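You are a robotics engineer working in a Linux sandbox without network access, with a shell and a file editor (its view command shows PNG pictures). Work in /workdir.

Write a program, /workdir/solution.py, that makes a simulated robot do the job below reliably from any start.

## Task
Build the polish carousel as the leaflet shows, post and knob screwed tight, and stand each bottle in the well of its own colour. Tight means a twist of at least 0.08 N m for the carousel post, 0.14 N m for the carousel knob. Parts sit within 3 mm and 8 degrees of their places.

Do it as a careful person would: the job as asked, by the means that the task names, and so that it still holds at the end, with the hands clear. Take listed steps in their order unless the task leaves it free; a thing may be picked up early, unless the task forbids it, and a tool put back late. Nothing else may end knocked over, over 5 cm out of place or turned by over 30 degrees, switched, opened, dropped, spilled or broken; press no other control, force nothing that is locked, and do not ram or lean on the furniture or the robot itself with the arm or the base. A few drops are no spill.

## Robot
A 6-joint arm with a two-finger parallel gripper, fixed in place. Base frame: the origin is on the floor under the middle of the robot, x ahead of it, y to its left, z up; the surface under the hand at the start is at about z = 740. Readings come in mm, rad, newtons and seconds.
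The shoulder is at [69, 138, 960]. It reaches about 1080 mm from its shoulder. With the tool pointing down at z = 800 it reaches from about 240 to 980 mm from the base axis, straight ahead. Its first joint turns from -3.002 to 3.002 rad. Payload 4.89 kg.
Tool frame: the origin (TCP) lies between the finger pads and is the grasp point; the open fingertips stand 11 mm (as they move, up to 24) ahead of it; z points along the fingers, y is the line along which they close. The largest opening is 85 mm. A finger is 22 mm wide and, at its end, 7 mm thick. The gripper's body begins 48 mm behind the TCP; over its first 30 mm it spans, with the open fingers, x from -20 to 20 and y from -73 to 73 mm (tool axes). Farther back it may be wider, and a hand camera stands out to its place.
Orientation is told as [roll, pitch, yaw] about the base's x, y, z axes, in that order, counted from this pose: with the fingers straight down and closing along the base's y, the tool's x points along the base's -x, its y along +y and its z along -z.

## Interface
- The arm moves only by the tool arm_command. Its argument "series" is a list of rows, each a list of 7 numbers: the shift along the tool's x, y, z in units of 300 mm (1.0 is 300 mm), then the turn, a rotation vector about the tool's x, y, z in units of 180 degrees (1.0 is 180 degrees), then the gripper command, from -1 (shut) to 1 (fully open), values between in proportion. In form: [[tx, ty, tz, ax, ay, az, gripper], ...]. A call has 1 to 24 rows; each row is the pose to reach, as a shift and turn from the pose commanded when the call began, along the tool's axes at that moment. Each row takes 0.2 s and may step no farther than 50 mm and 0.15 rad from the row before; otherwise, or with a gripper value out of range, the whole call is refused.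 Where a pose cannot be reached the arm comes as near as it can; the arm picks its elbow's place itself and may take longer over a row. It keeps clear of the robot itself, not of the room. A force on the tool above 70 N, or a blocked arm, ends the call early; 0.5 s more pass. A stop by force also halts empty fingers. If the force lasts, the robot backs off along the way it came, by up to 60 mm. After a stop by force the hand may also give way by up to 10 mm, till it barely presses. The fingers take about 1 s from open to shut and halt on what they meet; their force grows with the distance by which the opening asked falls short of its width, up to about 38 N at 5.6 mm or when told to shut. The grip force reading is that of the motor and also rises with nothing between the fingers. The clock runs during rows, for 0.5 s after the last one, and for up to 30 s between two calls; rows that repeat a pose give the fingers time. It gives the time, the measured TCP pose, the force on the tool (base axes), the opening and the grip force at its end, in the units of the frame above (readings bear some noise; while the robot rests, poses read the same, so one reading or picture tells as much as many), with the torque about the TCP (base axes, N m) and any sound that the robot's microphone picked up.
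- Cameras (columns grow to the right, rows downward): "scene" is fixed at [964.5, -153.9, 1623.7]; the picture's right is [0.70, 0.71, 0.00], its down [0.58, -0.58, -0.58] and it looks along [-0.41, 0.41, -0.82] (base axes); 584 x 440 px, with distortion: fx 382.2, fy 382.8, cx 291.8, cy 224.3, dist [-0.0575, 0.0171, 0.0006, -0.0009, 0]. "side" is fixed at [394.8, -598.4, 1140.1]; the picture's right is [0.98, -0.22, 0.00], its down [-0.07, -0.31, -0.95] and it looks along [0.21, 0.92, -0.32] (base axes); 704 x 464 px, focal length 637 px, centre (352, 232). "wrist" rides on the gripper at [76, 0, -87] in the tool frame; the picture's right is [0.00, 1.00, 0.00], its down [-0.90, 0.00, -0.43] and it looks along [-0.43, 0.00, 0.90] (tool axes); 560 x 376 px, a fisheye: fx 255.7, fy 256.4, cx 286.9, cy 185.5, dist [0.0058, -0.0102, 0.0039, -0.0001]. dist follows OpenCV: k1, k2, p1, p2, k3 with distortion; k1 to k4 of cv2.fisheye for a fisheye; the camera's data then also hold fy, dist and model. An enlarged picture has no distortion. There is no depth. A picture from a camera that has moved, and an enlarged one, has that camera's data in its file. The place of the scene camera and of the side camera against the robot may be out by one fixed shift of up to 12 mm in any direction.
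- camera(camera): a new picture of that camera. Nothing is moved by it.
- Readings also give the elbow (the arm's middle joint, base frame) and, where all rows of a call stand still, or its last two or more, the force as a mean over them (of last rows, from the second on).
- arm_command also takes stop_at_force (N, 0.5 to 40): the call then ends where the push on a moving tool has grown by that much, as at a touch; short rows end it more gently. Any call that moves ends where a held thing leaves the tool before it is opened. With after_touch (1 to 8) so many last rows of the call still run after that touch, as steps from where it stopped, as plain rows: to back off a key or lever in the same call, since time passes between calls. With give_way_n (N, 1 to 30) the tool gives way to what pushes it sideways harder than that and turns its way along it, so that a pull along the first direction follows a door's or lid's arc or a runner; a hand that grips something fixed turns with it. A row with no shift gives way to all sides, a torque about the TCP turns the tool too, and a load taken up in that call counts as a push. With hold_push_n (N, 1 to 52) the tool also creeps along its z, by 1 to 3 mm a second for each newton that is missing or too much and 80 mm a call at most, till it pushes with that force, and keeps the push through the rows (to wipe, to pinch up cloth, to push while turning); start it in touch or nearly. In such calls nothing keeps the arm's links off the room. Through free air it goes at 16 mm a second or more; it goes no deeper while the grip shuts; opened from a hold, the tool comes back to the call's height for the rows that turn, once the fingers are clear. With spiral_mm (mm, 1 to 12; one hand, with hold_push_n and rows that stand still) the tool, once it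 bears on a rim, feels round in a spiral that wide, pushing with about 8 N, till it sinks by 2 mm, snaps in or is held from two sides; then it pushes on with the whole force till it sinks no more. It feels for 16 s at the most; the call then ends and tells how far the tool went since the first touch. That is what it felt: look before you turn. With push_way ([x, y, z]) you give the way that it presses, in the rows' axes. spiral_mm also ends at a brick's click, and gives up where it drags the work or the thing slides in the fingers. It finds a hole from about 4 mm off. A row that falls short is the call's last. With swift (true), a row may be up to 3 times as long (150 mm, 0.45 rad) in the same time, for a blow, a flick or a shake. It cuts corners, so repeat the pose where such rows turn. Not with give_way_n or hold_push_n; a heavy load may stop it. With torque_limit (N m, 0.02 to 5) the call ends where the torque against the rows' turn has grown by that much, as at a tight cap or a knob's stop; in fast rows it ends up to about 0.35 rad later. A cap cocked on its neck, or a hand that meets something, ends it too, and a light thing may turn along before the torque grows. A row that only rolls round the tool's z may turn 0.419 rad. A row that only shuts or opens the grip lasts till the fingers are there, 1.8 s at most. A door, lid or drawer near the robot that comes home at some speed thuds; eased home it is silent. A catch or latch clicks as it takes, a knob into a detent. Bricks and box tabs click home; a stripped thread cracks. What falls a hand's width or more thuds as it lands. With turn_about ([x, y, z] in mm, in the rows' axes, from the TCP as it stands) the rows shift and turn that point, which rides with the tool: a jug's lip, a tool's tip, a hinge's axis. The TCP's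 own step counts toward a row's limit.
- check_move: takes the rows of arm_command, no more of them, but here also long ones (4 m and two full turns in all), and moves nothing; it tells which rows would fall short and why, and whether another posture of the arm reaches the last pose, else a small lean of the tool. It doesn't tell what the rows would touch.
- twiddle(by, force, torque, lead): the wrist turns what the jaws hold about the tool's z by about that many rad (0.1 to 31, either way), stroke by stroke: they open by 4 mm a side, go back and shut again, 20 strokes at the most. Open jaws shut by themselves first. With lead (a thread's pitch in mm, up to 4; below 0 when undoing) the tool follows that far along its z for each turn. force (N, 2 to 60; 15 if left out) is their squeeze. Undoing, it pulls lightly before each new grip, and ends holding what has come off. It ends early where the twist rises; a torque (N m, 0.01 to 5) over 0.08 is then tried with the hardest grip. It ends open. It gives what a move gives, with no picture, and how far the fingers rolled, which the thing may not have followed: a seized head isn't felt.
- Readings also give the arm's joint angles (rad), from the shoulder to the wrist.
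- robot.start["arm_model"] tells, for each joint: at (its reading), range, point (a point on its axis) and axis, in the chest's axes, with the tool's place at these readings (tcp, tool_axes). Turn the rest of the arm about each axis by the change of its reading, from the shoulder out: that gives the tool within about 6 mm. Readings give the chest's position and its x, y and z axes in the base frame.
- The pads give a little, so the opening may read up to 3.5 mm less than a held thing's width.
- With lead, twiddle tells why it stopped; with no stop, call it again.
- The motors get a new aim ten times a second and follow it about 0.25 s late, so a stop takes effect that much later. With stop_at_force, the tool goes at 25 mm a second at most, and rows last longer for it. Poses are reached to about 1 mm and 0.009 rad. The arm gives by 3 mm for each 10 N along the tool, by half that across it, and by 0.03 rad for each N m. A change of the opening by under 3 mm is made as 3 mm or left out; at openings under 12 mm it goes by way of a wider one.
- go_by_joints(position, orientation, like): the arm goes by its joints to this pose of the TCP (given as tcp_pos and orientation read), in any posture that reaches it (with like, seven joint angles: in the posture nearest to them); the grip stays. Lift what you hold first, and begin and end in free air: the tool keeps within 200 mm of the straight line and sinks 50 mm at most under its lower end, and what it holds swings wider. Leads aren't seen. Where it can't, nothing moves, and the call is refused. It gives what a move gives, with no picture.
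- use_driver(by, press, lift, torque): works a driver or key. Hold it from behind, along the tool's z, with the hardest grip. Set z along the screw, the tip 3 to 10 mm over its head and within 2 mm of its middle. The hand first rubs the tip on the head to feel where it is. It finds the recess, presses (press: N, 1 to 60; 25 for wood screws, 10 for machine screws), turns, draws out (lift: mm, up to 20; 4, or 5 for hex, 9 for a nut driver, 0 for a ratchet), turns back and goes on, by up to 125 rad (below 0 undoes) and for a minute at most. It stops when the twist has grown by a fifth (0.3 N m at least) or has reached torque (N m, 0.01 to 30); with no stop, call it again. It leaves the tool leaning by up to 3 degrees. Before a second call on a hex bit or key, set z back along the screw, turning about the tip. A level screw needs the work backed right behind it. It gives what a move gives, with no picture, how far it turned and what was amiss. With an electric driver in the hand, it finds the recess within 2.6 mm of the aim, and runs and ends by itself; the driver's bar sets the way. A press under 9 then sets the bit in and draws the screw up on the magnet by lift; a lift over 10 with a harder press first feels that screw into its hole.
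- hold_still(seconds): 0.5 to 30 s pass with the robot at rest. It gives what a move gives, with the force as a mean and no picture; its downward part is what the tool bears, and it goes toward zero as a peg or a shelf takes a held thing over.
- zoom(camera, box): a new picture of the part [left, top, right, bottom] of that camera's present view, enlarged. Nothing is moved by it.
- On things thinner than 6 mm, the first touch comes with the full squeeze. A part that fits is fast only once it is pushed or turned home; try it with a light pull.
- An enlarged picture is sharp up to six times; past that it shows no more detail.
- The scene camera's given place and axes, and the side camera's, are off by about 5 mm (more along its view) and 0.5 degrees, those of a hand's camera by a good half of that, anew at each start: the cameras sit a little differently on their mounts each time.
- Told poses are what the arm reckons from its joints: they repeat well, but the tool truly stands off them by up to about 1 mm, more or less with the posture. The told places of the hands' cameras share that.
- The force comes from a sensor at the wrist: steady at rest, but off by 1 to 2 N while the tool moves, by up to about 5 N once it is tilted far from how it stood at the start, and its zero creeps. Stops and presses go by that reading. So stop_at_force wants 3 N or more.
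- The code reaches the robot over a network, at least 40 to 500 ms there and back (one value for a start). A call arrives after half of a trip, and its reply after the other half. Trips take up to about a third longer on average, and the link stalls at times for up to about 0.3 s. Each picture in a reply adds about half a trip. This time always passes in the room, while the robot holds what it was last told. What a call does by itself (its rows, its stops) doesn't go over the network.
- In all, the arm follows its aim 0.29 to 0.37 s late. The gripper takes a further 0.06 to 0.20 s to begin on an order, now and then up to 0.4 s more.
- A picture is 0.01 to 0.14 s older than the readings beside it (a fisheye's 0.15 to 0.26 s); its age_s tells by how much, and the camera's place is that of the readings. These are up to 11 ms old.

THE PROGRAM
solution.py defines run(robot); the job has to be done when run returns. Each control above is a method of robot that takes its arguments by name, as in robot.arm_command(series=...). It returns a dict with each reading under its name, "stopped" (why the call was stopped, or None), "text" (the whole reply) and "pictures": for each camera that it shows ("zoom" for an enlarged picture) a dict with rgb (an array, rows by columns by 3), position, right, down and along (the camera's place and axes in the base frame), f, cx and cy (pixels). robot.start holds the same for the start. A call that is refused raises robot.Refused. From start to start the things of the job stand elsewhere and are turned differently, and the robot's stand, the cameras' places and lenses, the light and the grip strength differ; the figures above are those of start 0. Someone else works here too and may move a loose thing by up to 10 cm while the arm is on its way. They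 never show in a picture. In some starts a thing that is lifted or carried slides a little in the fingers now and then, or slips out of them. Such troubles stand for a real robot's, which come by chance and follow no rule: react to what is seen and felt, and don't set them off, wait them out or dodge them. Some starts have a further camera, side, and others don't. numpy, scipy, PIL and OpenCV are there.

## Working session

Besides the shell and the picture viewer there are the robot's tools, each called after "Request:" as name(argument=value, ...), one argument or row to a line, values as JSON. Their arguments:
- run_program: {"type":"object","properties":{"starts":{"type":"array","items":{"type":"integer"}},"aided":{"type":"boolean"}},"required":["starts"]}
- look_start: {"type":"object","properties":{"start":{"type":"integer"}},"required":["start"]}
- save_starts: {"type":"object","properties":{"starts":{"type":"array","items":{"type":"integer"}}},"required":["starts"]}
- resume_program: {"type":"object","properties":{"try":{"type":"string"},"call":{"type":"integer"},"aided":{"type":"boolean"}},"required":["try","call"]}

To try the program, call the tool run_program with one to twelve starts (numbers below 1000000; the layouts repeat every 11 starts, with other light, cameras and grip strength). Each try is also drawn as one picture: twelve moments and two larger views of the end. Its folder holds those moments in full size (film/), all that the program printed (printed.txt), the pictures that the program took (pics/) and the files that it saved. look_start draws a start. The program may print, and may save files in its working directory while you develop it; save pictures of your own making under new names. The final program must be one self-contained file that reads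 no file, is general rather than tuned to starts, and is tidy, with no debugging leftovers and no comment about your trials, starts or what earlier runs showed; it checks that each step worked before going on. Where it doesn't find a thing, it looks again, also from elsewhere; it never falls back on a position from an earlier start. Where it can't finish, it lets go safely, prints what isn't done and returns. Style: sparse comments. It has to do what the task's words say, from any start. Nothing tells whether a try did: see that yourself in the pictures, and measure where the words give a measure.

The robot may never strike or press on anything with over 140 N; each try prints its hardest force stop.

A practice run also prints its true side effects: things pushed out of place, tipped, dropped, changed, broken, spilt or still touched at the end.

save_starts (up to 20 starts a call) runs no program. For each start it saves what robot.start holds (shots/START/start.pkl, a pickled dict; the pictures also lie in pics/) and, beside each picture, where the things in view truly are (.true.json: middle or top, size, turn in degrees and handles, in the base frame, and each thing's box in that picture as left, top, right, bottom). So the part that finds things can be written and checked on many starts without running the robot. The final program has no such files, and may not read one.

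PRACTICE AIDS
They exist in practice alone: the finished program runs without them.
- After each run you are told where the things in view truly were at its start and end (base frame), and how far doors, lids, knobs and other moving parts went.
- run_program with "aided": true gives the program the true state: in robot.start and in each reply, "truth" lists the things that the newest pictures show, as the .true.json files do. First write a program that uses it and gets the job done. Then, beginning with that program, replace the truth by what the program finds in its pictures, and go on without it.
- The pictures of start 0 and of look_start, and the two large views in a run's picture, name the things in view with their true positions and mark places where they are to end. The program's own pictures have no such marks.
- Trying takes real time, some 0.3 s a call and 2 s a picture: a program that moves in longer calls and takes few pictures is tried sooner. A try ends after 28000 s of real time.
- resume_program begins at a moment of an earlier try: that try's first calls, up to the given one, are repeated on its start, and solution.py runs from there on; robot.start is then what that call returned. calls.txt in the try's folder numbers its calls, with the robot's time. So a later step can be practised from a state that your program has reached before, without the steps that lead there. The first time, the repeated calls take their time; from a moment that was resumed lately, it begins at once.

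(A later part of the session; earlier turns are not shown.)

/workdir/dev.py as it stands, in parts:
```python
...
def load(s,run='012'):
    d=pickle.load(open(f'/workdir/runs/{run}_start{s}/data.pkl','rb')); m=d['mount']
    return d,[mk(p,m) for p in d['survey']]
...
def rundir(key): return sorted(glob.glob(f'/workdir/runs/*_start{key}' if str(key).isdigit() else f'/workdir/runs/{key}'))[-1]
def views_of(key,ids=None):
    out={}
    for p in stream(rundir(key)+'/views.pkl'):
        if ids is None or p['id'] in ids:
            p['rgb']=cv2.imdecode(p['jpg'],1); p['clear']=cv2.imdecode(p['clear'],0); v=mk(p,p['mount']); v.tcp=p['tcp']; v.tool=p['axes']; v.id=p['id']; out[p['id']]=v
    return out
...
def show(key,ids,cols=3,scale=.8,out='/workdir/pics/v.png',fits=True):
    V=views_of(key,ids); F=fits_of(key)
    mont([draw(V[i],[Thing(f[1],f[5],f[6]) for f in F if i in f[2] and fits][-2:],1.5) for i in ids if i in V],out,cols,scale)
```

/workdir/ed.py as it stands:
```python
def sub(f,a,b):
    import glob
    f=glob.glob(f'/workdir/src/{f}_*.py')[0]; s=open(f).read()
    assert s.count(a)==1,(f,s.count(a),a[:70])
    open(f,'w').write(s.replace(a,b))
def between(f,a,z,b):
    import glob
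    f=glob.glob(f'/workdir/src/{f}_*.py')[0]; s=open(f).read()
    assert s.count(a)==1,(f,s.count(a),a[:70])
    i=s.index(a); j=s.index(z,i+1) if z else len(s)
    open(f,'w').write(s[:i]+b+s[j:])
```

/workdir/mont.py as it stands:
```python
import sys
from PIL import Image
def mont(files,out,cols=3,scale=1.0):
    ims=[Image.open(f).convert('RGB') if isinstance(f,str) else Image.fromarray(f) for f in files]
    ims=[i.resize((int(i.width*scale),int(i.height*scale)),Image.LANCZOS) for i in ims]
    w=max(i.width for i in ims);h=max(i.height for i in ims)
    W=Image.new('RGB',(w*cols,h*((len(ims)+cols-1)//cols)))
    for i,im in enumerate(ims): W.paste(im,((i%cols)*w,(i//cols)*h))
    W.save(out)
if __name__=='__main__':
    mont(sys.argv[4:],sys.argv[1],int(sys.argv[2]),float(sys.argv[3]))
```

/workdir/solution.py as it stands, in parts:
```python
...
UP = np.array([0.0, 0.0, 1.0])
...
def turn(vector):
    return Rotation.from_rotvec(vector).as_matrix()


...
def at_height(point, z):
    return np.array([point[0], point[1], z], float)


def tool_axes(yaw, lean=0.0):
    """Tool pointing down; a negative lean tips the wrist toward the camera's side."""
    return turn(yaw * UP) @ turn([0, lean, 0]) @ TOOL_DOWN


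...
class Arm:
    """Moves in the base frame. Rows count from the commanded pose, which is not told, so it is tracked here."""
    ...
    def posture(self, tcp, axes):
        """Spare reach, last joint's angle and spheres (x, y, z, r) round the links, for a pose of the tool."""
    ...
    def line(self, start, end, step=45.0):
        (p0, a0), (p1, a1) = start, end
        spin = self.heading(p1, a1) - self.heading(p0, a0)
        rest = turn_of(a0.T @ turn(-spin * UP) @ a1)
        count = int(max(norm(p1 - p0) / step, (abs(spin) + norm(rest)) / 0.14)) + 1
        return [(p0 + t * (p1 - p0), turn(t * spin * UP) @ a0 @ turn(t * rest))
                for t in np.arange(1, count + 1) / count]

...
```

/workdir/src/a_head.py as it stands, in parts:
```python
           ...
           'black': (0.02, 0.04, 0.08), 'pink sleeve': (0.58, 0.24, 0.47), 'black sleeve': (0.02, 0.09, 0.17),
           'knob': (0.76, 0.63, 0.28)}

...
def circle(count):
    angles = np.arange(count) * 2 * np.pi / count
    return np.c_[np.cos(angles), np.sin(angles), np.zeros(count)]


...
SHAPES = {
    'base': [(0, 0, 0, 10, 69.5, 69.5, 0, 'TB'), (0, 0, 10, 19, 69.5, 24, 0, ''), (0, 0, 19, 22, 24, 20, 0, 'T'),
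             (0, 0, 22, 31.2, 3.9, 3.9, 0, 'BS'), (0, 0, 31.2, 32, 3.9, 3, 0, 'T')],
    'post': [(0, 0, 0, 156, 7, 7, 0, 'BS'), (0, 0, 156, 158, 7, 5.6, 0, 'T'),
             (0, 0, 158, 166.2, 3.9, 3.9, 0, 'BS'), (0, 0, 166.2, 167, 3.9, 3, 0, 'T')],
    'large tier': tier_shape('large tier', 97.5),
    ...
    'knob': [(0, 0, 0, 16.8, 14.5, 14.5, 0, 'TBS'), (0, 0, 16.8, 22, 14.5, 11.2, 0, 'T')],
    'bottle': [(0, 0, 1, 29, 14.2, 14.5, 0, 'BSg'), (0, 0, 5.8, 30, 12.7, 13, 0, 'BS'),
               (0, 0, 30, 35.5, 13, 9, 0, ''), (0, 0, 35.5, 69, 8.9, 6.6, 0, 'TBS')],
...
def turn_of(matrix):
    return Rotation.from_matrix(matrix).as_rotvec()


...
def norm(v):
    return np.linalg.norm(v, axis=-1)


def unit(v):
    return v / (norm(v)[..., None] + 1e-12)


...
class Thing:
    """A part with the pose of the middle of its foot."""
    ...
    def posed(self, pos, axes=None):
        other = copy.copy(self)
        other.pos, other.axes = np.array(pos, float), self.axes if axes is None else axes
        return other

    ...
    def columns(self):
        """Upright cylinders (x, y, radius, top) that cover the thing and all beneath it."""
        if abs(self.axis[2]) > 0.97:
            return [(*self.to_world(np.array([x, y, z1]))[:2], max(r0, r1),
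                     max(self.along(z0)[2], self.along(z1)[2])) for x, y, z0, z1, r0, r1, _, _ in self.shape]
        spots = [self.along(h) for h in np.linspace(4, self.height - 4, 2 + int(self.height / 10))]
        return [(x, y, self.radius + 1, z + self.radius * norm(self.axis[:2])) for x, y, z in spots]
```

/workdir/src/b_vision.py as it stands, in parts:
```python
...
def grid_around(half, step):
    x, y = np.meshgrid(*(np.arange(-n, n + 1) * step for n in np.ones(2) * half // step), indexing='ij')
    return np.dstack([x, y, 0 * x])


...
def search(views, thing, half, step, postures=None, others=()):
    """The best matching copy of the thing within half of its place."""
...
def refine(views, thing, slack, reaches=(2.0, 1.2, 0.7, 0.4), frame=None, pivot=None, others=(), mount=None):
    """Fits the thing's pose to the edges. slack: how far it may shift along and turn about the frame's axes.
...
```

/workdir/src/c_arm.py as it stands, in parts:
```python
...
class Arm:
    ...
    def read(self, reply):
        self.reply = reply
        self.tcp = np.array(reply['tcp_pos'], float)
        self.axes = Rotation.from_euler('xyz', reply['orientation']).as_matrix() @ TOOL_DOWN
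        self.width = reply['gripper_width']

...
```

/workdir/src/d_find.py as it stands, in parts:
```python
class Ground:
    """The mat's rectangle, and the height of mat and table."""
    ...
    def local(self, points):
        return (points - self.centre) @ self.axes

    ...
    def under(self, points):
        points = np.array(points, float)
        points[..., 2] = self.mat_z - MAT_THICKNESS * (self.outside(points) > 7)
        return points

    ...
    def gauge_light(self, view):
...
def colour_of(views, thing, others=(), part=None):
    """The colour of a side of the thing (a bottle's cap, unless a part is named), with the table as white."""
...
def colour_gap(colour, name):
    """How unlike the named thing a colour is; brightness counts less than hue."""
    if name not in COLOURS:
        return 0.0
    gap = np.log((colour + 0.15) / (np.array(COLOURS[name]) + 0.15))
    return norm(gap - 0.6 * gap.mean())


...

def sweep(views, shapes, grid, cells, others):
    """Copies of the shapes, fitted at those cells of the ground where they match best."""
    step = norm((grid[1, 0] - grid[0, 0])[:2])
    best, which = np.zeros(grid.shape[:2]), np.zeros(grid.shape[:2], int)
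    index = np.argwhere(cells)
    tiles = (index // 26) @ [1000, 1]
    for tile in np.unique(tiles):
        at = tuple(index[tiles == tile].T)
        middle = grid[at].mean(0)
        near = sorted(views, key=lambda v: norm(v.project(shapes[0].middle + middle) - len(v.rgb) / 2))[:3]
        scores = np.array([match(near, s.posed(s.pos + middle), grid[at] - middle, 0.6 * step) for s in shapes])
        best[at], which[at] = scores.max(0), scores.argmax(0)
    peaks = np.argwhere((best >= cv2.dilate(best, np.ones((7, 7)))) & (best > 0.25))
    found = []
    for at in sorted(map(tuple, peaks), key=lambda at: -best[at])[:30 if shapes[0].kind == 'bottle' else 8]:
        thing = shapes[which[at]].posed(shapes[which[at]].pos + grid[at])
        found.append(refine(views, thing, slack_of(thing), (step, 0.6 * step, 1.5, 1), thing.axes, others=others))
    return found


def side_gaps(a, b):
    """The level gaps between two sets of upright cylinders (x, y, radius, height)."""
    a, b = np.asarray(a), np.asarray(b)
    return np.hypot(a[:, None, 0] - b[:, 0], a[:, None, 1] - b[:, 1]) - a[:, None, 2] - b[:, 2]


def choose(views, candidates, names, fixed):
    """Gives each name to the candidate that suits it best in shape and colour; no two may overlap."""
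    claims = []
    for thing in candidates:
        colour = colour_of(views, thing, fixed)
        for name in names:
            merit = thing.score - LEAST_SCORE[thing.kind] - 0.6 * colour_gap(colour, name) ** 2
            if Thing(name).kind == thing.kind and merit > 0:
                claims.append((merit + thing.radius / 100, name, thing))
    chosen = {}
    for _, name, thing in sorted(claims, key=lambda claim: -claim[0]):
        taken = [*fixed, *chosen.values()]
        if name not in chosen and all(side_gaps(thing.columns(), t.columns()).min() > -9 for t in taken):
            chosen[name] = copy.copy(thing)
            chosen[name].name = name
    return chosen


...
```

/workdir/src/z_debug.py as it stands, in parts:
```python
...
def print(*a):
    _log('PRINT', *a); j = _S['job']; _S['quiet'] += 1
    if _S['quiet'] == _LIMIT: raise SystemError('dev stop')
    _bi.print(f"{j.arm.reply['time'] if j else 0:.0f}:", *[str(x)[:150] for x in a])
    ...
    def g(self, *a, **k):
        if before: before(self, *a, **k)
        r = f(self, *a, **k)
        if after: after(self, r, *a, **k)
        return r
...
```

```bash
cd /workdir && grep -E "spot for|PLAN (white|brown)" runs/018_start39/log.txt | tail -8 | cut -c1-150;  grep -E "spot for|PLAN (brown)" runs/018_start34/log.txt | tail -8 | cut -c1-150; grep -A8 "fell short" runs/018_start38/log.txt | tail -2| cut -c1-100;  grep "PLAN small" runs/018_start38/log.txt; python - <<'E'
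from dev import *
for key,i in (('018_start39',136),('018_start34',164),('018_start38',83)):
    v=views_of(key,[i])[i]; print(key,np.round(v.tcp,1).tolist(),np.round(turn_of(v.tool),3).tolist())
E
ls runs/018_start39/film
```

```text
[  1362 r 1410] spot for white [476. 107. 745.]
[  1362 r 1412] PLAN white (83.8, 'lean 0.71 yaw 1.60', 'lean 0.95 yaw -0.17')
[  1465 r 1501] spot for white [476. 111. 745.]
[  1465 r 1502] PLAN white (82.9, 'lean 0.67 yaw 1.62', 'lean 0.95 yaw -0.17')
[  1572 r 1580] spot for white [476. 111. 745.]
[  1572 r 1582] PLAN white (76.0, 'lean 0.61 yaw 1.64', 'lean 0.95 yaw -0.17')
[  1681 r 1685] spot for white [476. 111. 745.]
[  1681 r 1686] PLAN white (88.0, 'lean 0.65 yaw 1.66', 'lean 0.95 yaw -0.17')
[  1458 r 1558] spot for brown [373. 270. 744.]
[  1458 r 1558] PLAN brown None
[  1458 r 1562] PLAN brown (21.5, 'lean 0.00 yaw -1.23', 'lean 0.00 yaw -0.94')
[  1490 r 1587] spot for brown [513. 175. 744.]
[  1490 r 1589] PLAN brown (58.9, 'lean 0.62 yaw -0.94', 'lean 0.95 yaw 0.17')
[  1520 r 1621] PLAN brown (73.4, 'lean 0.30 yaw 0.17', 'lean 0.30 yaw 2.44')
[  1580 r 1680] PLAN brown (73.5, 'lean 0.30 yaw 0.17', 'lean 0.30 yaw 2.44')
[  1651 r 1742] PLAN brown (73.4, 'lean 0.30 yaw 0.17', 'lean 0.30 yaw 2.44')
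[   639 r  709]   fit is_seated blue v [94, 95] 0.53 pos [570.  395.1 770.8] moved [ 0.4 -0.5 -0.1] 
[   639 r  709]   fit is_seated purple v [94, 95] 0.6 pos [514.6 418.1 770.6] moved [-0.1 -0.6 -0.2]
[   570 r  654] PLAN small tier (79.5, 'lean 0.00 yaw -1.77', 'lean 0.00 yaw 1.91')
[   639 r  719] PLAN small tier (79.6, 'lean 0.00 yaw -1.58', 'lean 0.00 yaw 2.09')
018_start39 [456.6, 114.4, 837.8] [0.198, 2.204, -0.089]
018_start34 [352.4, 262.5, 836.6] [-0.197, 2.186, 0.095]
018_start38 [313.5, 61.2, 880.8] [-2.431, -1.987, 0.006]
00_0s.png
01_54s.png
02_127s.png
03_239s.png
04_300s.png
05_372s.png
06_523s.png
07_649s.png
08_886s.png
09_1101s.png
10_1506s.png
11_1712s.png
```

View /workdir/runs/018_start39/film.png

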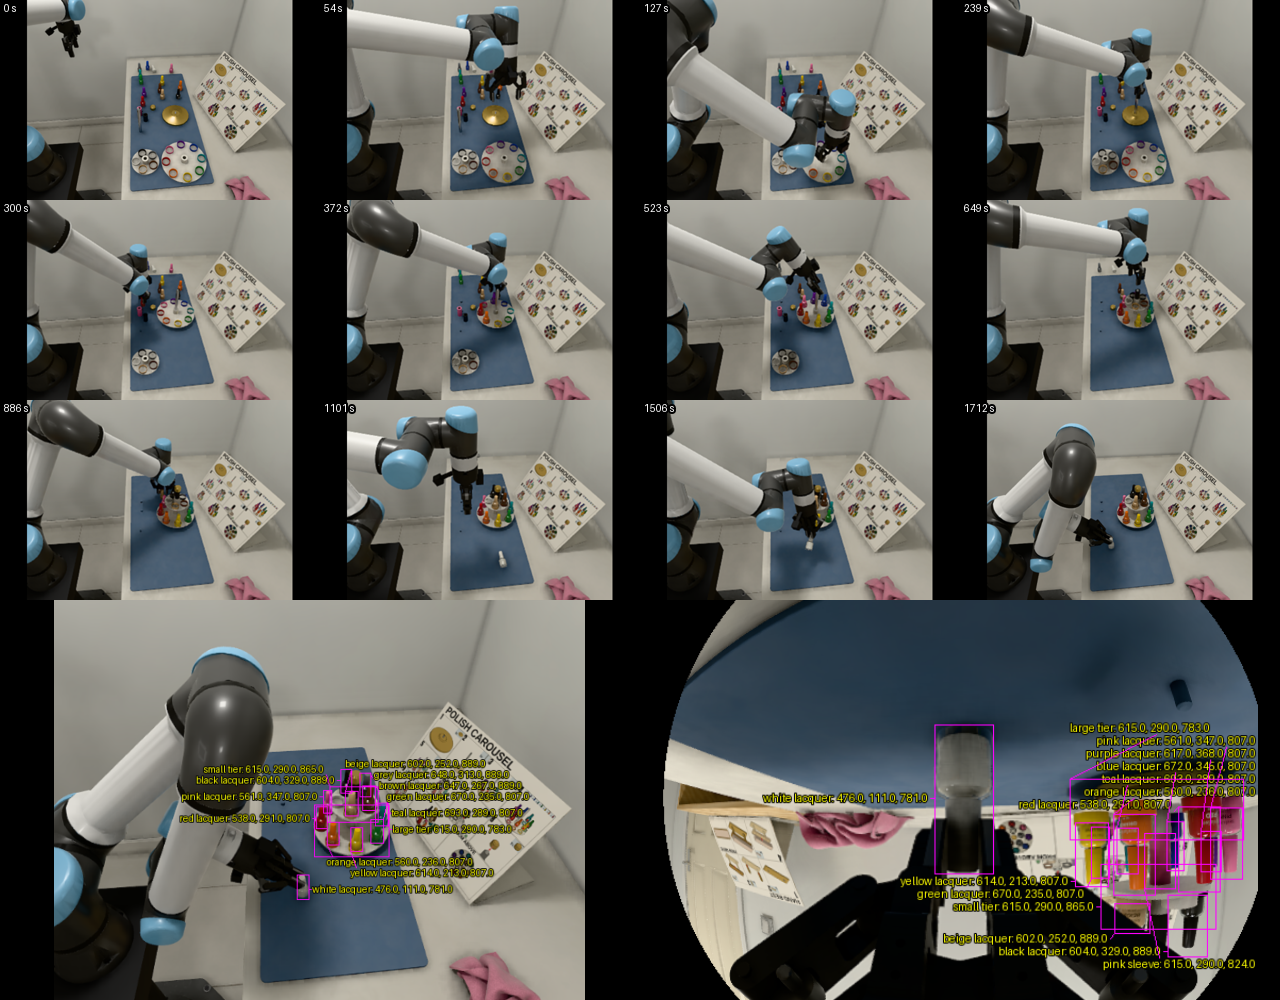

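```bash
cd /workdir && cat src/[a-c]_*.py > solution.py && cat >> solution.py <<'E'

def run(robot):
    import pickle
    arm = Arm(robot)
    def check(poses):
        rows = [np.r_[arm.aim_axes.T @ (p - arm.aim) / 300, turn_of(arm.aim_axes.T @ a) / np.pi, 1].tolist() for p, a in poses]
        return robot.check_move(series=rows)
    print(robot.start['arm_model']['range'])
    for p, r in (([456.6, 114.4, 837.8], [0.198, 2.204, -0.089]), ([313.5, 61.2, 810.8], [-2.431, -1.987, 0.006])):
        p, a = np.array(p), turn(r)
        print(check([(p - d * UP, a) for d in (-100, 0, 20, 40, 60)]), [round(arm.posture(p - d * UP, a)[0]) for d in (0, 20, 40, 60)])
    rng = np.random.default_rng(0); out = []
    for i in range(500):
        r, b = rng.uniform(230, 600), rng.uniform(-0.5, 1.0)
        p = np.array([69 + r * np.cos(b), 138 + r * np.sin(b), rng.choice([765, 790, 820, 880, 960, 1100])]); a = tool_axes(rng.uniform(-2.4, 2.4), rng.choice([0, -.3, .3, -.55, -.75, .75, -.95, .95]))
        if not -40 < arm.posture(p, a)[0] < 150: continue
        out.append((p, a, check([(at_height(p, 1075), a), (p, a)])))
    arm.robot = arm.reply = arm.lens = None
    pickle.dump((arm.__dict__, out), open('checks.pkl', 'wb'))
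E
```

```text
(no output)
```

Request:
run_program(
  starts=[39],
)

```text
start 39: the program ran to its end; ended at 10 s after 115 calls; force stops 0; side effects: none; picture: runs/019_start39/film.png
truly, at the start (base frame, mm): red lacquer middle [448.0, 380.0, 780.0], turned -94.0 degrees; orange lacquer middle [675.0, 493.0, 780.0], turned -78.0 degrees; yellow lacquer middle [573.0, 550.0, 780.0], turned -4.0 degrees; green lacquer middle [444.0, 572.0, 780.0], turned 178.0 degrees; teal lacquer middle [441.0, 625.0, 780.0], turned -67.0 degrees; blue lacquer middle [493.0, 728.0, 774.0], turned 61.0 degrees; purple lacquer middle [458.0, 455.0, 780.0], turned -75.0 degrees; pink lacquer middle [649.0, 683.0, 774.0], turned -24.0 degrees; large tier middle [612.0, 28.0, 761.0], turned -90.0 degrees; white lacquer middle [532.0, 719.0, 755.0], turned -172.0 degrees; beige lacquer middle [561.0, 427.0, 780.0], turned -50.0 degrees; brown lacquer middle [552.0, 480.0, 780.0], turned 99.0 degrees; grey lacquer middle [437.0, 710.0, 774.0], turned 28.0 degrees; black lacquer middle [651.0, 422.0, 780.0], turned 36.0 degrees; small tier middle [446.0, 40.0, 761.0], turned -90.0 degrees; pink sleeve middle [429.0, 315.0, 772.0], turned 1.0 degrees
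truly, at the end (base frame, mm): red lacquer middle [448.0, 380.0, 780.0], turned -94.0 degrees; orange lacquer middle [675.0, 493.0, 780.0], turned -78.0 degrees; yellow lacquer middle [573.0, 550.0, 780.0], turned -4.0 degrees; green lacquer middle [444.0, 572.0, 780.0], turned 178.0 degrees; teal lacquer middle [441.0, 625.0, 780.0], turned -67.0 degrees; blue lacquer middle [493.0, 728.0, 774.0], turned 61.0 degrees; purple lacquer middle [458.0, 455.0, 780.0], turned -75.0 degrees; pink lacquer middle [649.0, 683.0, 774.0], turned -24.0 degrees; large tier middle [612.0, 28.0, 761.0], turned -90.0 degrees; white lacquer middle [532.0, 719.0, 755.0], turned -172.0 degrees; beige lacquer middle [561.0, 427.0, 780.0], turned -50.0 degrees; brown lacquer middle [552.0, 480.0, 780.0], turned 99.0 degrees; grey lacquer middle [437.0, 710.0, 774.0], turned 28.0 degrees; black lacquer middle [651.0, 422.0, 780.0], turned 36.0 degrees; small tier middle [446.0, 40.0, 761.0], turned -90.0 degrees; pink sleeve middle [429.0, 315.0, 772.0], turned 1.0 degrees
[[-2.96706, 2.96706], [-1.65806, 1.95477], [0.0, 0.0], [0.03491, 2.86234], [-1.15192, 4.76475], [-2.96706, 2.96706], [-3.05433, 3.05433]]
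{'stopped': None, 'text': "would fall short: row 3, 4, 5 (row 3: the arm would meet the robot's body; short by 4.0 mm and 0.0 rad; no clear posture reaches the last pose from here; it does with the tool turned by [-0.157, 0.035, -0.209] rad about the base axes)", 'would fall short': "row 3, 4, 5 (row 3: the arm would meet the robot's body; short by 4.0 mm and 0.0 rad; no clear posture reaches the last pose from here; it does with the tool turned by [-0.157, 0.035, -0.209] rad about the base axes)", 'pictures': {}} [34, 42, 51, 59]
{'stopped': None, 'text': "would fall short: row 1, 2, 3, 4, 5 (row 1: the arm would meet the robot's body; short by 321.0 mm and 1.152 rad; no clear posture reaches the last pose from here; it does with the tool turned by [0.052, 0.262, 0.0] rad about the base axes)", 'would fall short': "row 1, 2, 3, 4, 5 (row 1: the arm would meet the robot's body; short by 321.0 mm and 1.152 rad; no clear posture reaches the last pose from here; it does with the tool turned by [0.052, 0.262, 0.0] rad about the base axes)", 'pictures': {}} [26, 15, 6, -1]
```

```bash
cd /workdir && python - <<'E'
from dev import *
import re
d,out=pickle.load(open('runs/019_start39/checks.pkl','rb')); arm=Arm.__new__(Arm); arm.__dict__.update(d)
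print(np.round(arm.shoulder),np.round(arm.offsets),round(arm.upper),round(arm.fore),round(arm.wrist),round(arm.hand))
rows=[]
for p,a,r in out:
    s,roll,sp=arm.posture(p,a); t=r.get('would fall short','')
    m=re.search(r'\(row (\d): ([^;]*); short by ([\d.]+)',t or '')
    w=sp[5,:3]-arm.shoulder
    rows.append((round(norm(w[:2])),round(w[2]),round(s),(m.group(1)+m.group(2)[-5:]+' '+m.group(3)[:-2]) if m else ''))
for r in sorted(rows): print(*r,end=' | ')
E
```

```text
[ 60.   0. 960.] [  0. 138. 138.   7.   7. 134. 134.] 425 392 100 242
45 -114 -11 1 body 174 | 48 -79 -38 1 body 303 | 61 305 9 1 body 302 | 64 375 18 1 body 331 | 81 -47 -36 1 body 392 | 89 125 24 1 body 463 | 94 207 41 1 body 376 | 97 249 40 1 body 292 | 99 91 5 1 body 350 | 106 42 -16 1 body 251 | 107 -133 22 1 body 182 | 108 250 32 1 body 305 | 110 -15 -19 1 body 178 | 110 -15 -18 1 body 251 | 112 313 56 1 body 412 | 118 -30 -8 1 body 260 | 120 -8 -10 1 body 265 | 121 25 -6 1 body 203 | 126 -34 0 1 body 338 | 126 382 68 1 body 309 | 128 83 22 1 body 476 | 133 151 72 1 body 349 | 133 205 55 1 body 359 | 137 242 79 1 body 297 | 146 162 86 1 body 279 | 146 294 73 1 body 105 | 148 50 27 1 body 422 | 153 382 93 1 body 246 | 154 16 25 1 body 230 | 157 72 43 1 body 254 | 158 18 29 1 body 316 | 159 75 46 1 body 345 | 160 -117 68 1 body 552 | 171 45 47 1 body 366 | 171 296 96 1 body 251 | 174 65 56 1 body 374 | 174 76 60 1 body 230 | 177 66 59 1 body 122 | 177 66 59 1 body 194 | 180 -28 52 1 body 88 | 186 80 72 1 body 234 | 188 46 63  | 188 364 123 1 body 164 | 189 -11 59  | 190 41 65 1 body 345 | 197 64 77  | 198 213 105 1 body 355 | 199 -71 81 1 body 452 | 204 -35 77 1 body 70 | 204 47 80 1 body 139 | 210 340 141 1 body 278 | 212 350 143  | 213 77 97  | 214 79 98  | 214 189 146 1 body 76 | 214 242 147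 1 body 101 | 217 269 139  | 217 332 149 1 body 102 | 217 378 150  | 218 -59 96  | 219 -48 94  | 219 22 90  | 221 73 103 1 body 396 | 221 83 106 1 body 66 | 222 -133 120  | 225 83 110  | 227 83 111  | 228 -84 113  | 228 -14 99 1 body 502 | 229 72 110  | 230 109 124  | 232 -59 109  | 235 -21 106  | 236 46 110  | 239 35 112  | 239 66 118  | 240 73 121  | 241 54 117  | 242 -21 113  | 243 -14 114 1 body 580 | 246 38 119  | 246 79 129  | 246 115 142  | 246 132 149 1 body 476 | 247 15 118 1 body 128 | 248 38 121  | 249 -29 120  | 255 52 130  | 255 96 143  | 263 47 137  | 264 56 140  | 273 48 147  | 550 380 148 1 body 515 | 574 385 125  | 587 380 117  | 591 394 106  | 593 395 105  | 612 380 97  | 617 339 112  | 622 244 148  | 657 182 135  | 658 142 144  | 663 158 135  | 666 129 139  | 671 52 144 1lder) 7 | 685 200 103  | 696 135 108  | 698 46 117  | 700 356 31  | 723 141 80  | 749 162 51 1lder) 11 | 788 79 25 1lder) 35 | 805 220 -18 1lder) 43 | 
```

```bash
cd /workdir && cat src/[a-c]_*.py > solution.py && cat >> solution.py <<'E'

def run(robot):
    import pickle
    arm = Arm(robot)
    def check(poses):
        rows = [np.r_[arm.aim_axes.T @ (p - arm.aim) / 300, turn_of(arm.aim_axes.T @ a) / np.pi, 1].tolist() for p, a in poses]
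        return robot.check_move(series=rows)
    rng = np.random.default_rng(0); out = []
    for i in range(260):
        b = rng.uniform(-0.3, 1.2); z = rng.choice([765, 790, 820, 880, 960, 1100])
        a = tool_axes(b + rng.uniform(-2.3, 2.0), rng.choice([0, 0, -.3, .3, -.55, -.75, .75, -.95, .95]))
        poses = [(np.array([60 + r * np.cos(b), r * np.sin(b), z]), a) for r in np.linspace(620, 200, 22)]
        poses = arm.line((arm.aim, arm.aim_axes), poses[0], 999)[:-1] and [(lambda l: l[len(l) // 2])(arm.line((arm.aim, arm.aim_axes), poses[0], 999))] + poses or poses
        out.append((poses, check(poses)))
    arm.robot = arm.reply = arm.lens = None
    pickle.dump((arm.__dict__, out), open('checks.pkl', 'wb'))
E
```

```text
(no output)
```

Request:
run_program(
  starts=[39],
)

```text
start 39: the program ran to its end; ended at 22 s after 260 calls; force stops 0; side effects: none; picture: runs/020_start39/film.png
truly, at the start (base frame, mm): red lacquer middle [448.0, 380.0, 780.0], turned -94.0 degrees; orange lacquer middle [675.0, 493.0, 780.0], turned -78.0 degrees; yellow lacquer middle [573.0, 550.0, 780.0], turned -4.0 degrees; green lacquer middle [444.0, 572.0, 780.0], turned 178.0 degrees; teal lacquer middle [441.0, 625.0, 780.0], turned -67.0 degrees; blue lacquer middle [493.0, 728.0, 774.0], turned 61.0 degrees; purple lacquer middle [458.0, 455.0, 780.0], turned -75.0 degrees; pink lacquer middle [649.0, 683.0, 774.0], turned -24.0 degrees; large tier middle [612.0, 28.0, 761.0], turned -90.0 degrees; white lacquer middle [532.0, 719.0, 755.0], turned -172.0 degrees; beige lacquer middle [561.0, 427.0, 780.0], turned -50.0 degrees; brown lacquer middle [552.0, 480.0, 780.0], turned 99.0 degrees; grey lacquer middle [437.0,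 710.0, 774.0], turned 28.0 degrees; black lacquer middle [651.0, 422.0, 780.0], turned 36.0 degrees; small tier middle [446.0, 40.0, 761.0], turned -90.0 degrees; pink sleeve middle [429.0, 315.0, 772.0], turned 1.0 degrees
truly, at the end (base frame, mm): red lacquer middle [448.0, 380.0, 780.0], turned -94.0 degrees; orange lacquer middle [675.0, 493.0, 780.0], turned -78.0 degrees; yellow lacquer middle [573.0, 550.0, 780.0], turned -4.0 degrees; green lacquer middle [444.0, 572.0, 780.0], turned 178.0 degrees; teal lacquer middle [441.0, 625.0, 780.0], turned -67.0 degrees; blue lacquer middle [493.0, 728.0, 774.0], turned 61.0 degrees; purple lacquer middle [458.0, 455.0, 780.0], turned -75.0 degrees; pink lacquer middle [649.0, 683.0, 774.0], turned -24.0 degrees; large tier middle [612.0, 28.0, 761.0], turned -90.0 degrees; white lacquer middle [532.0, 719.0, 755.0], turned -172.0 degrees; beige lacquer middle [561.0, 427.0, 780.0], turned -50.0 degrees; brown lacquer middle [552.0, 480.0, 780.0], turned 99.0 degrees; grey lacquer middle [437.0, 710.0, 774.0], turned 28.0 degrees; black lacquer middle [651.0, 422.0, 780.0], turned 36.0 degrees; small tier middle [446.0, 40.0, 761.0], turned -90.0 degrees; pink sleeve middle [429.0, 315.0, 772.0], turned 1.0 degrees
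```

```bash
cd /workdir && cat > t11.py <<'E'
from dev import *
import re
d,out=pickle.load(open('runs/020_start39/checks.pkl','rb')); arm=Arm.__new__(Arm); arm.__dict__.update(d)
im=np.full((700,1200,3),255,np.uint8); why={}; B=[]
for poses,r in out:
    m=re.search(r'\(row (\d+): ([^;]*); short by ([\d.]+)',r.get('would fall short','') or '')
    if not m: why['ok']=why.get('ok',0)+1; p,a=poses[-1]; c=(0,180,0)
    else:
        why[m.group(2)]=why.get(m.group(2),0)+1; k=int(m.group(1))-1
        if k<2: why['early']=why.get('early',0)+1; continue
        p,a=poses[k]; p=p+unit(poses[k-1][0]-p)*min(float(m.group(3)),20); c=(0,0,255) if 'body' in m.group(2) else (255,0,0); B.append((p,a))
    s,roll,sp=arm.posture(p,a); w=sp[5,:3]-arm.shoulder; h=sp[0,:3]-arm.shoulder
    cv2.circle(im,(int(norm(w[:2])*1.2),int(450-w[2])),3,c,-1); cv2.circle(im,(600+int(norm(h[:2])*1.2),int(450-h[2])),3,c,-1)
for x in range(0,1200,120): cv2.line(im,(x,0),(x,700),(200,200,200))
for y in range(50,700,100): cv2.line(im,(0,y),(1200,y),(200,200,200) if y!=450 else (0,0,0))
cv2.imwrite('pics/v.png',cv2.resize(im,None,fx=.8,fy=.8)); print(why)
E
python t11.py; python -c "
import pickle,numpy as np
for s in range(11):
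    d=pickle.load(open(f'/workdir/shots/{s}/start.pkl','rb')); print(np.round(d['chest position']),np.round(d['arm_model']['point'][0]),end='')"
```

```text
{'ok': 99, "the arm would meet the robot's body": 153, 'joint 3 at its end (1 is at the shoulder)': 2, 'early': 2, "the arm can't take that pose from this posture": 6}
[  0.   0. 960.] [60.  0.  0.][  0.  -0. 960.] [60.  0.  0.][ -0.   0. 960.] [60.  0.  0.][  0.   0. 960.] [60.  0.  0.][ -0.  -0. 960.] [60.  0.  0.][ -0.   0. 960.] [60.  0.  0.][ -0.  -0. 960.] [60.  0.  0.][ -0.   0. 960.] [60.  0.  0.][  0.   0. 960.] [60.  0.  0.][ -0.  -0. 960.] [60.  0.  0.][  0.  -0. 960.] [60.  0.  0.]
```

View /workdir/pics/v.png

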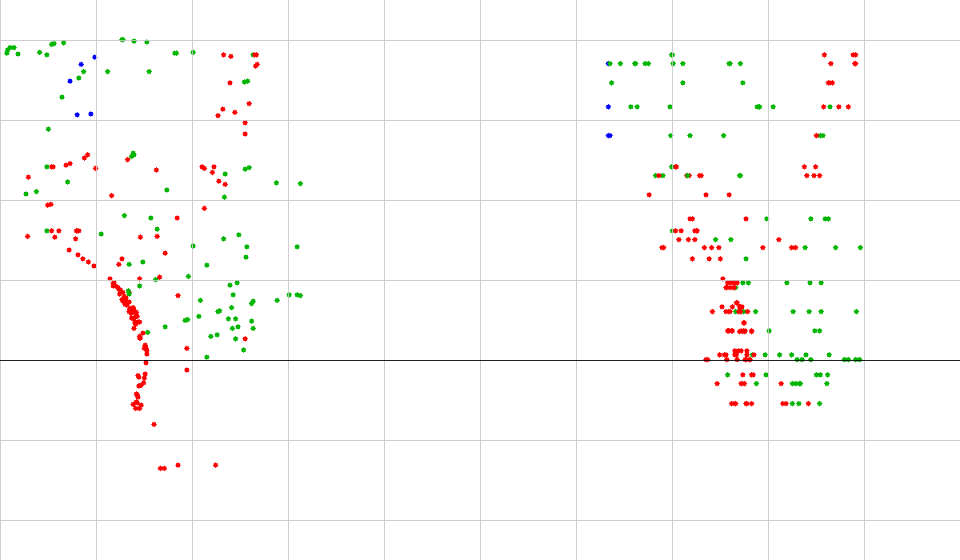

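```bash
cd /workdir && python -c "
from dev import *
show('018_start40',[105,121],2,.8)"; grep -n -E "^(32[0-9]|33[0-9]) " runs/018_start40/calls.txt | awk '$2>745 && $2<760' | cut -c1-150; grep -h -E "bearings" runs/018*/log.txt | cut -c1-140; grep -h twiddle runs/018*/log.txt | grep torque | cut -c16-140 | head -4; grep -h SOUND runs/018*/log.txt | cut -c1-100
```

```text
323:323 748.3 s arm_command
324:324 748.5 s zoom
325:325 750.4 s arm_command
326:326 753.6 s arm_command
327:327 754.8 s hold_still
328:328 756.3 s arm_command
329:329 758.3 s arm_command
330:330 759.9 s arm_command
[    43 r   69]   fit get_bearings large tier v [5, 6] 0.92 pos [510.8 178.  744.1] moved [ 1.3 -0.3  0.4] yaw -0.1
[   119 r  221]   fit get_bearings large tier v [19] 0.9 pos [511.3 177.8 743.7] moved [ 0.6 -0.2 -0.4] yaw -0.1
[   119 r  222]   fit get_bearings large tier v [20] 0.92 pos [510.7 178.5 743.8] moved [-0.   0.5 -0.4] yaw -0.1
[   119 r  222]   fit get_bearings large tier v [19, 20] 0.91 pos [510.9 178.  744.1] moved [ 0.1  0.  -0. ] yaw -0.2
[   119 r  222] bearings mat [448.1 438.6 744.1] [170.9 368.9] 744.1 mount [-0.3 -1.7 -6.1 -3.4  2.4  2.3]
[    30 r   47]   fit get_bearings large tier v [4, 5] 0.9 pos [611.7  78.3 744.7] moved [ 0.  -6.5 -0.5] yaw -0.0
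[   105 r  171]   fit get_bearings large tier v [18] 0.88 pos [611.7  79.3 744.7] moved [-0.  1. -0.] yaw -0.0
[   105 r  171]   fit get_bearings large tier v [19] 0.92 pos [611.7  77.4 744.6] moved [-0.  -0.8 -0.1] yaw -0.0
[   105 r  171]   fit get_bearings large tier v [18, 19] 0.9 pos [611.7  78.3 744.7] moved [-0.   0.1 -0.1] yaw -0.2
[   105 r  171] bearings mat [548.7 340.7 744.7] [169.5 367.5] 744.7 mount [-2.   1.3 -6.7  3.7 -1.7  2.9]
[    46 r   75]   fit get_bearings large tier v [5, 6] 0.92 pos [511.5  78.4 744.8] moved [ 2.1 -2.2  1.8] yaw -0.3
[   122 r  227]   fit get_bearings large tier v [19] 0.91 pos [510.8  78.  744.3] moved [-0.7 -0.3 -0.6] yaw -0.3
[   122 r  227]   fit get_bearings large tier v [20] 0.93 pos [512.3  78.6 744.5] moved [ 0.8  0.3 -0.4] yaw -0.3
[   122 r  228]   fit get_bearings large tier v [19, 20] 0.92 pos [511.4  78.4 744.9] moved [-0.  0.  0.] yaw -0.1
[   122 r  228] bearings mat [448.3 340.1 744.8] [169.5 369. ] 744.9 mount [-1.   0.8 -6.7 -2.1  2.7 -1.2]
[    54 r   73]   fit get_bearings large tier v [7, 8] 0.91 pos [611.7  28.3 744.8] moved [ 3.1  1.9 -0.2] yaw -0.0
[   128 r  210]   fit get_bearings large tier v [21] 0.87 pos [611.5  27.6 744.2] moved [-0.1 -0.7 -0.6] yaw -0.1
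[   128 r  210]   fit get_bearings large tier v [22] 0.9 pos [611.7  28.9 744.1] moved [ 0.   0.6 -0.7] yaw -0.0
[   128 r  210]   fit get_bearings large tier v [21, 22] 0.91 pos [611.6  28.2 744.7] moved [-0.  -0.1 -0.1] yaw -0.1
[   128 r  210] bearings mat [548.5 291.  744.8] [169.5 369. ] 744.7 mount [ 2.5  2.4  2.  -0.7 -1.8  4.1]
[    33 r   48]   fit get_bearings large tier v [4, 5] 0.92 pos [611.2  27.9 743.9] moved [ 1.9 -3.2 -1. ] yaw -0.1
[   113 r  162]   fit get_bearings large tier v [18] 0.88 pos [611.2  28.6 743.7] moved [-0.1  0.8 -0.2] yaw -0.0
[   113 r  163]   fit get_bearings large tier v [19] 0.9 pos [611.3  27.2 743.4] moved [ 0.1 -0.7 -0.5] yaw -0.1
[   113 r  164]   fit get_bearings large tier v [18, 19] 0.9 pos [611.2  27.9 743.8] moved [-0.   0.  -0.1] yaw -0.1
[   113 r  164] bearings mat [548.4 290.1 743.9] [170.7 369.1] 743.8 mount [ 1.   0.1  1.3 -0.2 -6.1  0.1]
[    51 r   73]   fit get_bearings large tier v [5, 6] 0.92 pos [562.   77.2 743.7] moved [-0.3  3.  -2.3] yaw -0.1
[   124 r  208]   fit get_bearings large tier v [19] 0.9 pos [561.9  77.2 743.2] moved [-0.2 -0.1 -0.5] yaw -0.2
[   124 r  208]   fit get_bearings large tier v [20] 0.92 pos [562.   77.8 743.5] moved [-0.   0.5 -0.2] yaw -0.2
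[   124 r  208]   fit get_bearings large tier v [19, 20] 0.92 pos [562.   77.3 743.8] moved [-0.   0.1  0.1] yaw -0.2
[   124 r  208] bearings mat [499.4 348.8 743.7] [170.9 378.3] 743.8 mount [ 4.1 -0.7  2.7  2.3 -2.6  2.5]
   twiddle 5.445 5 the twist at the wrist rose to the torque asked for tcp [514.4 439.9 911.1] w 21.6
   twiddle 11.38 7 the twist at the wrist rose to the torque asked for tcp [514.4 440.2 952.6] w 43.9
   twiddle 5.777 5 the twist at the wrist rose to the torque asked for tcp [614.9 340.1 911.7] w 21.5
   twiddle 10.716 6 the twist at the wrist rose to the torque asked for tcp [615.  339.9 954.3] w 44.0
```

View /workdir/pics/v.png

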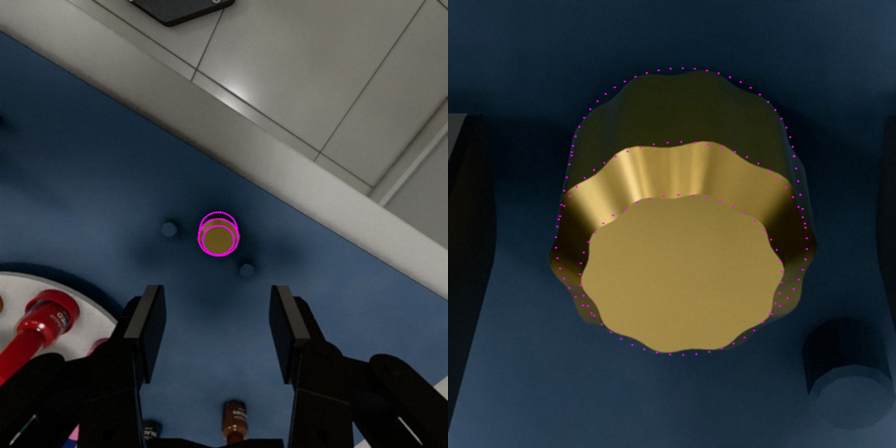

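```bash
cd /workdir && cat > t12.py <<'E'
from dev import *
V=views_of('018_start40',[105,120,121]+list(range(106,118)))
v=V[105]
def ground(v,px,z):
    d=v.axes@np.r_[(np.array(px)-v.centre)/v.f,1]; return v.eye+d*(z-v.eye[2])/d[2]
for px in ((170/.8,228/.8),(248/.8,269/.8)):
    p=at_height(ground(v,px,749),744); res=[]
    for r in (4,4.5,5,5.5,6,6.5):
        for h in (6,8,10,12,14,16,20):
            SHAPES['peg']=[(0,0,0,h,r,r,0,'TBS')]; t=search(list(V.values()),Thing('peg',p),5,1); t=refine(list(V.values()),t,[3,3,.1,0,0,0]); res.append((round(t.score,2),r,h,np.round(t.pos)))
    print(sorted(res,key=lambda x:-x[0])[:3])
E
python t12.py; grep -m1 STOCK runs/018_start40/log.txt | grep -oE "(post|sleeve|knob) \[[^]]*\]"
```

```text
[(np.float64(0.64), 4.5, 10, array([439., 340., 744.])), (np.float64(0.63), 5, 10, array([439., 340., 744.])), (np.float64(0.62), 5, 8, array([439., 340., 744.]))]
[(np.float64(0.55), 5.5, 8, array([439., 409., 744.])), (np.float64(0.53), 5, 8, array([439., 410., 744.])), (np.float64(0.53), 5, 10, array([439., 409., 744.]))]
sleeve [440. 298. 770.]
sleeve [445. 448. 766.]
knob [510. 344. 755.]
post [430. 205. 827.]
```

```bash
cd /workdir && python - <<'E'
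from ed import *
sub('a',"    'bottle': [(0, 0, 1, 29","    'peg': [(0, 0, 0, 10, 5, 5, 0, 'TBS')],\n    'bottle': [(0, 0, 1, 29")
open('src/d_find.py','a').write('''

def find_pegs(views, ground, things):
    """The stubs, of the mat's own colour, that stand out of the mat."""
    grid = ground.under(grid_around(ground.half - 12, 2) @ ground.axes.T + ground.centre)
    bare = room_at(grid, [column for thing in things for column in thing.columns()]) > 3
    pegs = sweep(views, [Thing('peg')], grid, bare, things, least=0.12)
    return [peg for peg in pegs if peg.score > 0.0 and colour_gap(colour_of(views, peg, things), 'peg') < 9]
''')
sub('d','def sweep(views, shapes, grid, cells, others):','def sweep(views, shapes, grid, cells, others, least=0.25):')
sub('d','(best > 0.25))','(best > least))')
sub('d',"[:30 if shapes[0].kind == 'bottle' else 8]","[:{'bottle': 30, 'peg': 60}.get(shapes[0].kind, 8)]")
sub('d','def choose(','''def room_at(grid, columns):
    return side_gaps(grid.reshape(-1, 3) * [1, 1, 0], columns).min(1).reshape(grid.shape[:2])


def choose(''')
sub('a',"'knob': (0.76, 0.63, 0.28)}","'knob': (0.76, 0.63, 0.28), 'peg': (0.2, 0.3, 0.42)}")
E
cat > t12.py <<'E'
from dev import *
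import re,sys
for key in sys.argv[1:]:
    L=open(rundir(key)+'/log.txt').read(); st=re.search(r'STOCK v (\d+).*',L); n=int(st.group(1)); z=float(re.search(r'bearings mat .*\] ([\d.]+) mount',L).group(1))
    V=list(views_of(key,range(n,n+12)).values()); g=Ground(V,z)
    for v in V: g.gauge_light(v)
    T=[]
    for name,p in re.findall(r'([a-z]+(?: [a-z]+)?) \[([-\d. ]+)\] [\d.]+',st.group(0)):
        t=Thing(name); T.append(t.posed(np.array(p.split(),float)-t.height/2*UP))
    T.append(Thing('base',np.array(re.search(r'centre \[([^]]*)',st.group(0)).group(1).split(),float)))
    t0=time.time(); P=sorted(find_pegs(V,g,T),key=lambda p:-p.score)
    print(key,round(time.time()-t0,1),'post',np.round(g.local([t for t in T if t.name=='post'][0].pos)[:2]),' '.join(f"{np.round(g.local(p.pos)[:2]).astype(int)} {p.score:.2f} c{colour_gap(colour_of(V,p,T),'peg'):.2f};" for p in P[:5]))
E
python t12.py 018_start34 018_start37 018_start38 018_start39 018_start40 018_start41 017_start22 017_start24 017_start3
```

```text
018_start34 3.6 post [-119.  -83.] [-109  121] 0.65 c0.14; [-109   52] 0.62 c0.15; [ 86 123] 0.18 c0.29; [-69 343] 0.16 c0.17; [-106  -90] 0.15 c0.04;
018_start37 3.6 post [-119.  -85.] [-108   50] 0.57 c0.09; [145 272] 0.38 c0.27; [-102  132] 0.22 c0.04; [156 266] 0.15 c0.27; [ 89 285] 0.13 c0.17;
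018_start38 3.7 post [-119.  -83.] [-108  120] 0.61 c0.14; [-110   51] 0.51 c0.05; [-108  157] 0.26 c0.17; [-110  -87] 0.19 c0.17; [-114  323] 0.12 c0.15;
018_start39 4.3 post [-119.  -86.] [-109  119] 0.63 c0.06; [-109   49] 0.61 c0.23; [-98 350] 0.19 c0.17; [-118  -78] 0.16 c0.03; [-119   74] 0.14 c0.19;
018_start40 4.2 post [-119.  -85.] [-108  120] 0.63 c0.17; [-109   50] 0.59 c0.19; [ -42 -295] 0.16 c0.24; [-106  -92] 0.13 c0.06; [-42 342] 0.12 c0.15;
018_start41 3.9 post [-120.  -97.] [-104  108] 0.28 c0.10; [141 368] 0.22 c0.70; [-107   99] 0.15 c0.10; [-82 277] 0.13 c0.11; [133 364] 0.12 c0.70;
017_start22 4.3 post [-120.  -85.] [-109  120] 0.63 c0.02; [-109   50] 0.55 c0.12; [ 73 109] 0.34 c0.32; [-106  -91] 0.20 c0.01; [119 289] 0.17 c0.09;
017_start24 3.8 post [-120.  -84.] [-109   51] 0.67 c0.21; [-108  121] 0.65 c0.14; [116 347] 0.20 c0.12; [-117   12] 0.19 c0.12; [-114  -91] 0.17 c0.03;
017_start3 4.3 post [-118.  -88.] [-108   47] 0.66 c0.31; [-108  118] 0.66 c0.38; [ 81 344] 0.26 c0.14; [128  96] 0.20 c0.08; [-22 337] 0.20 c0.10;
```

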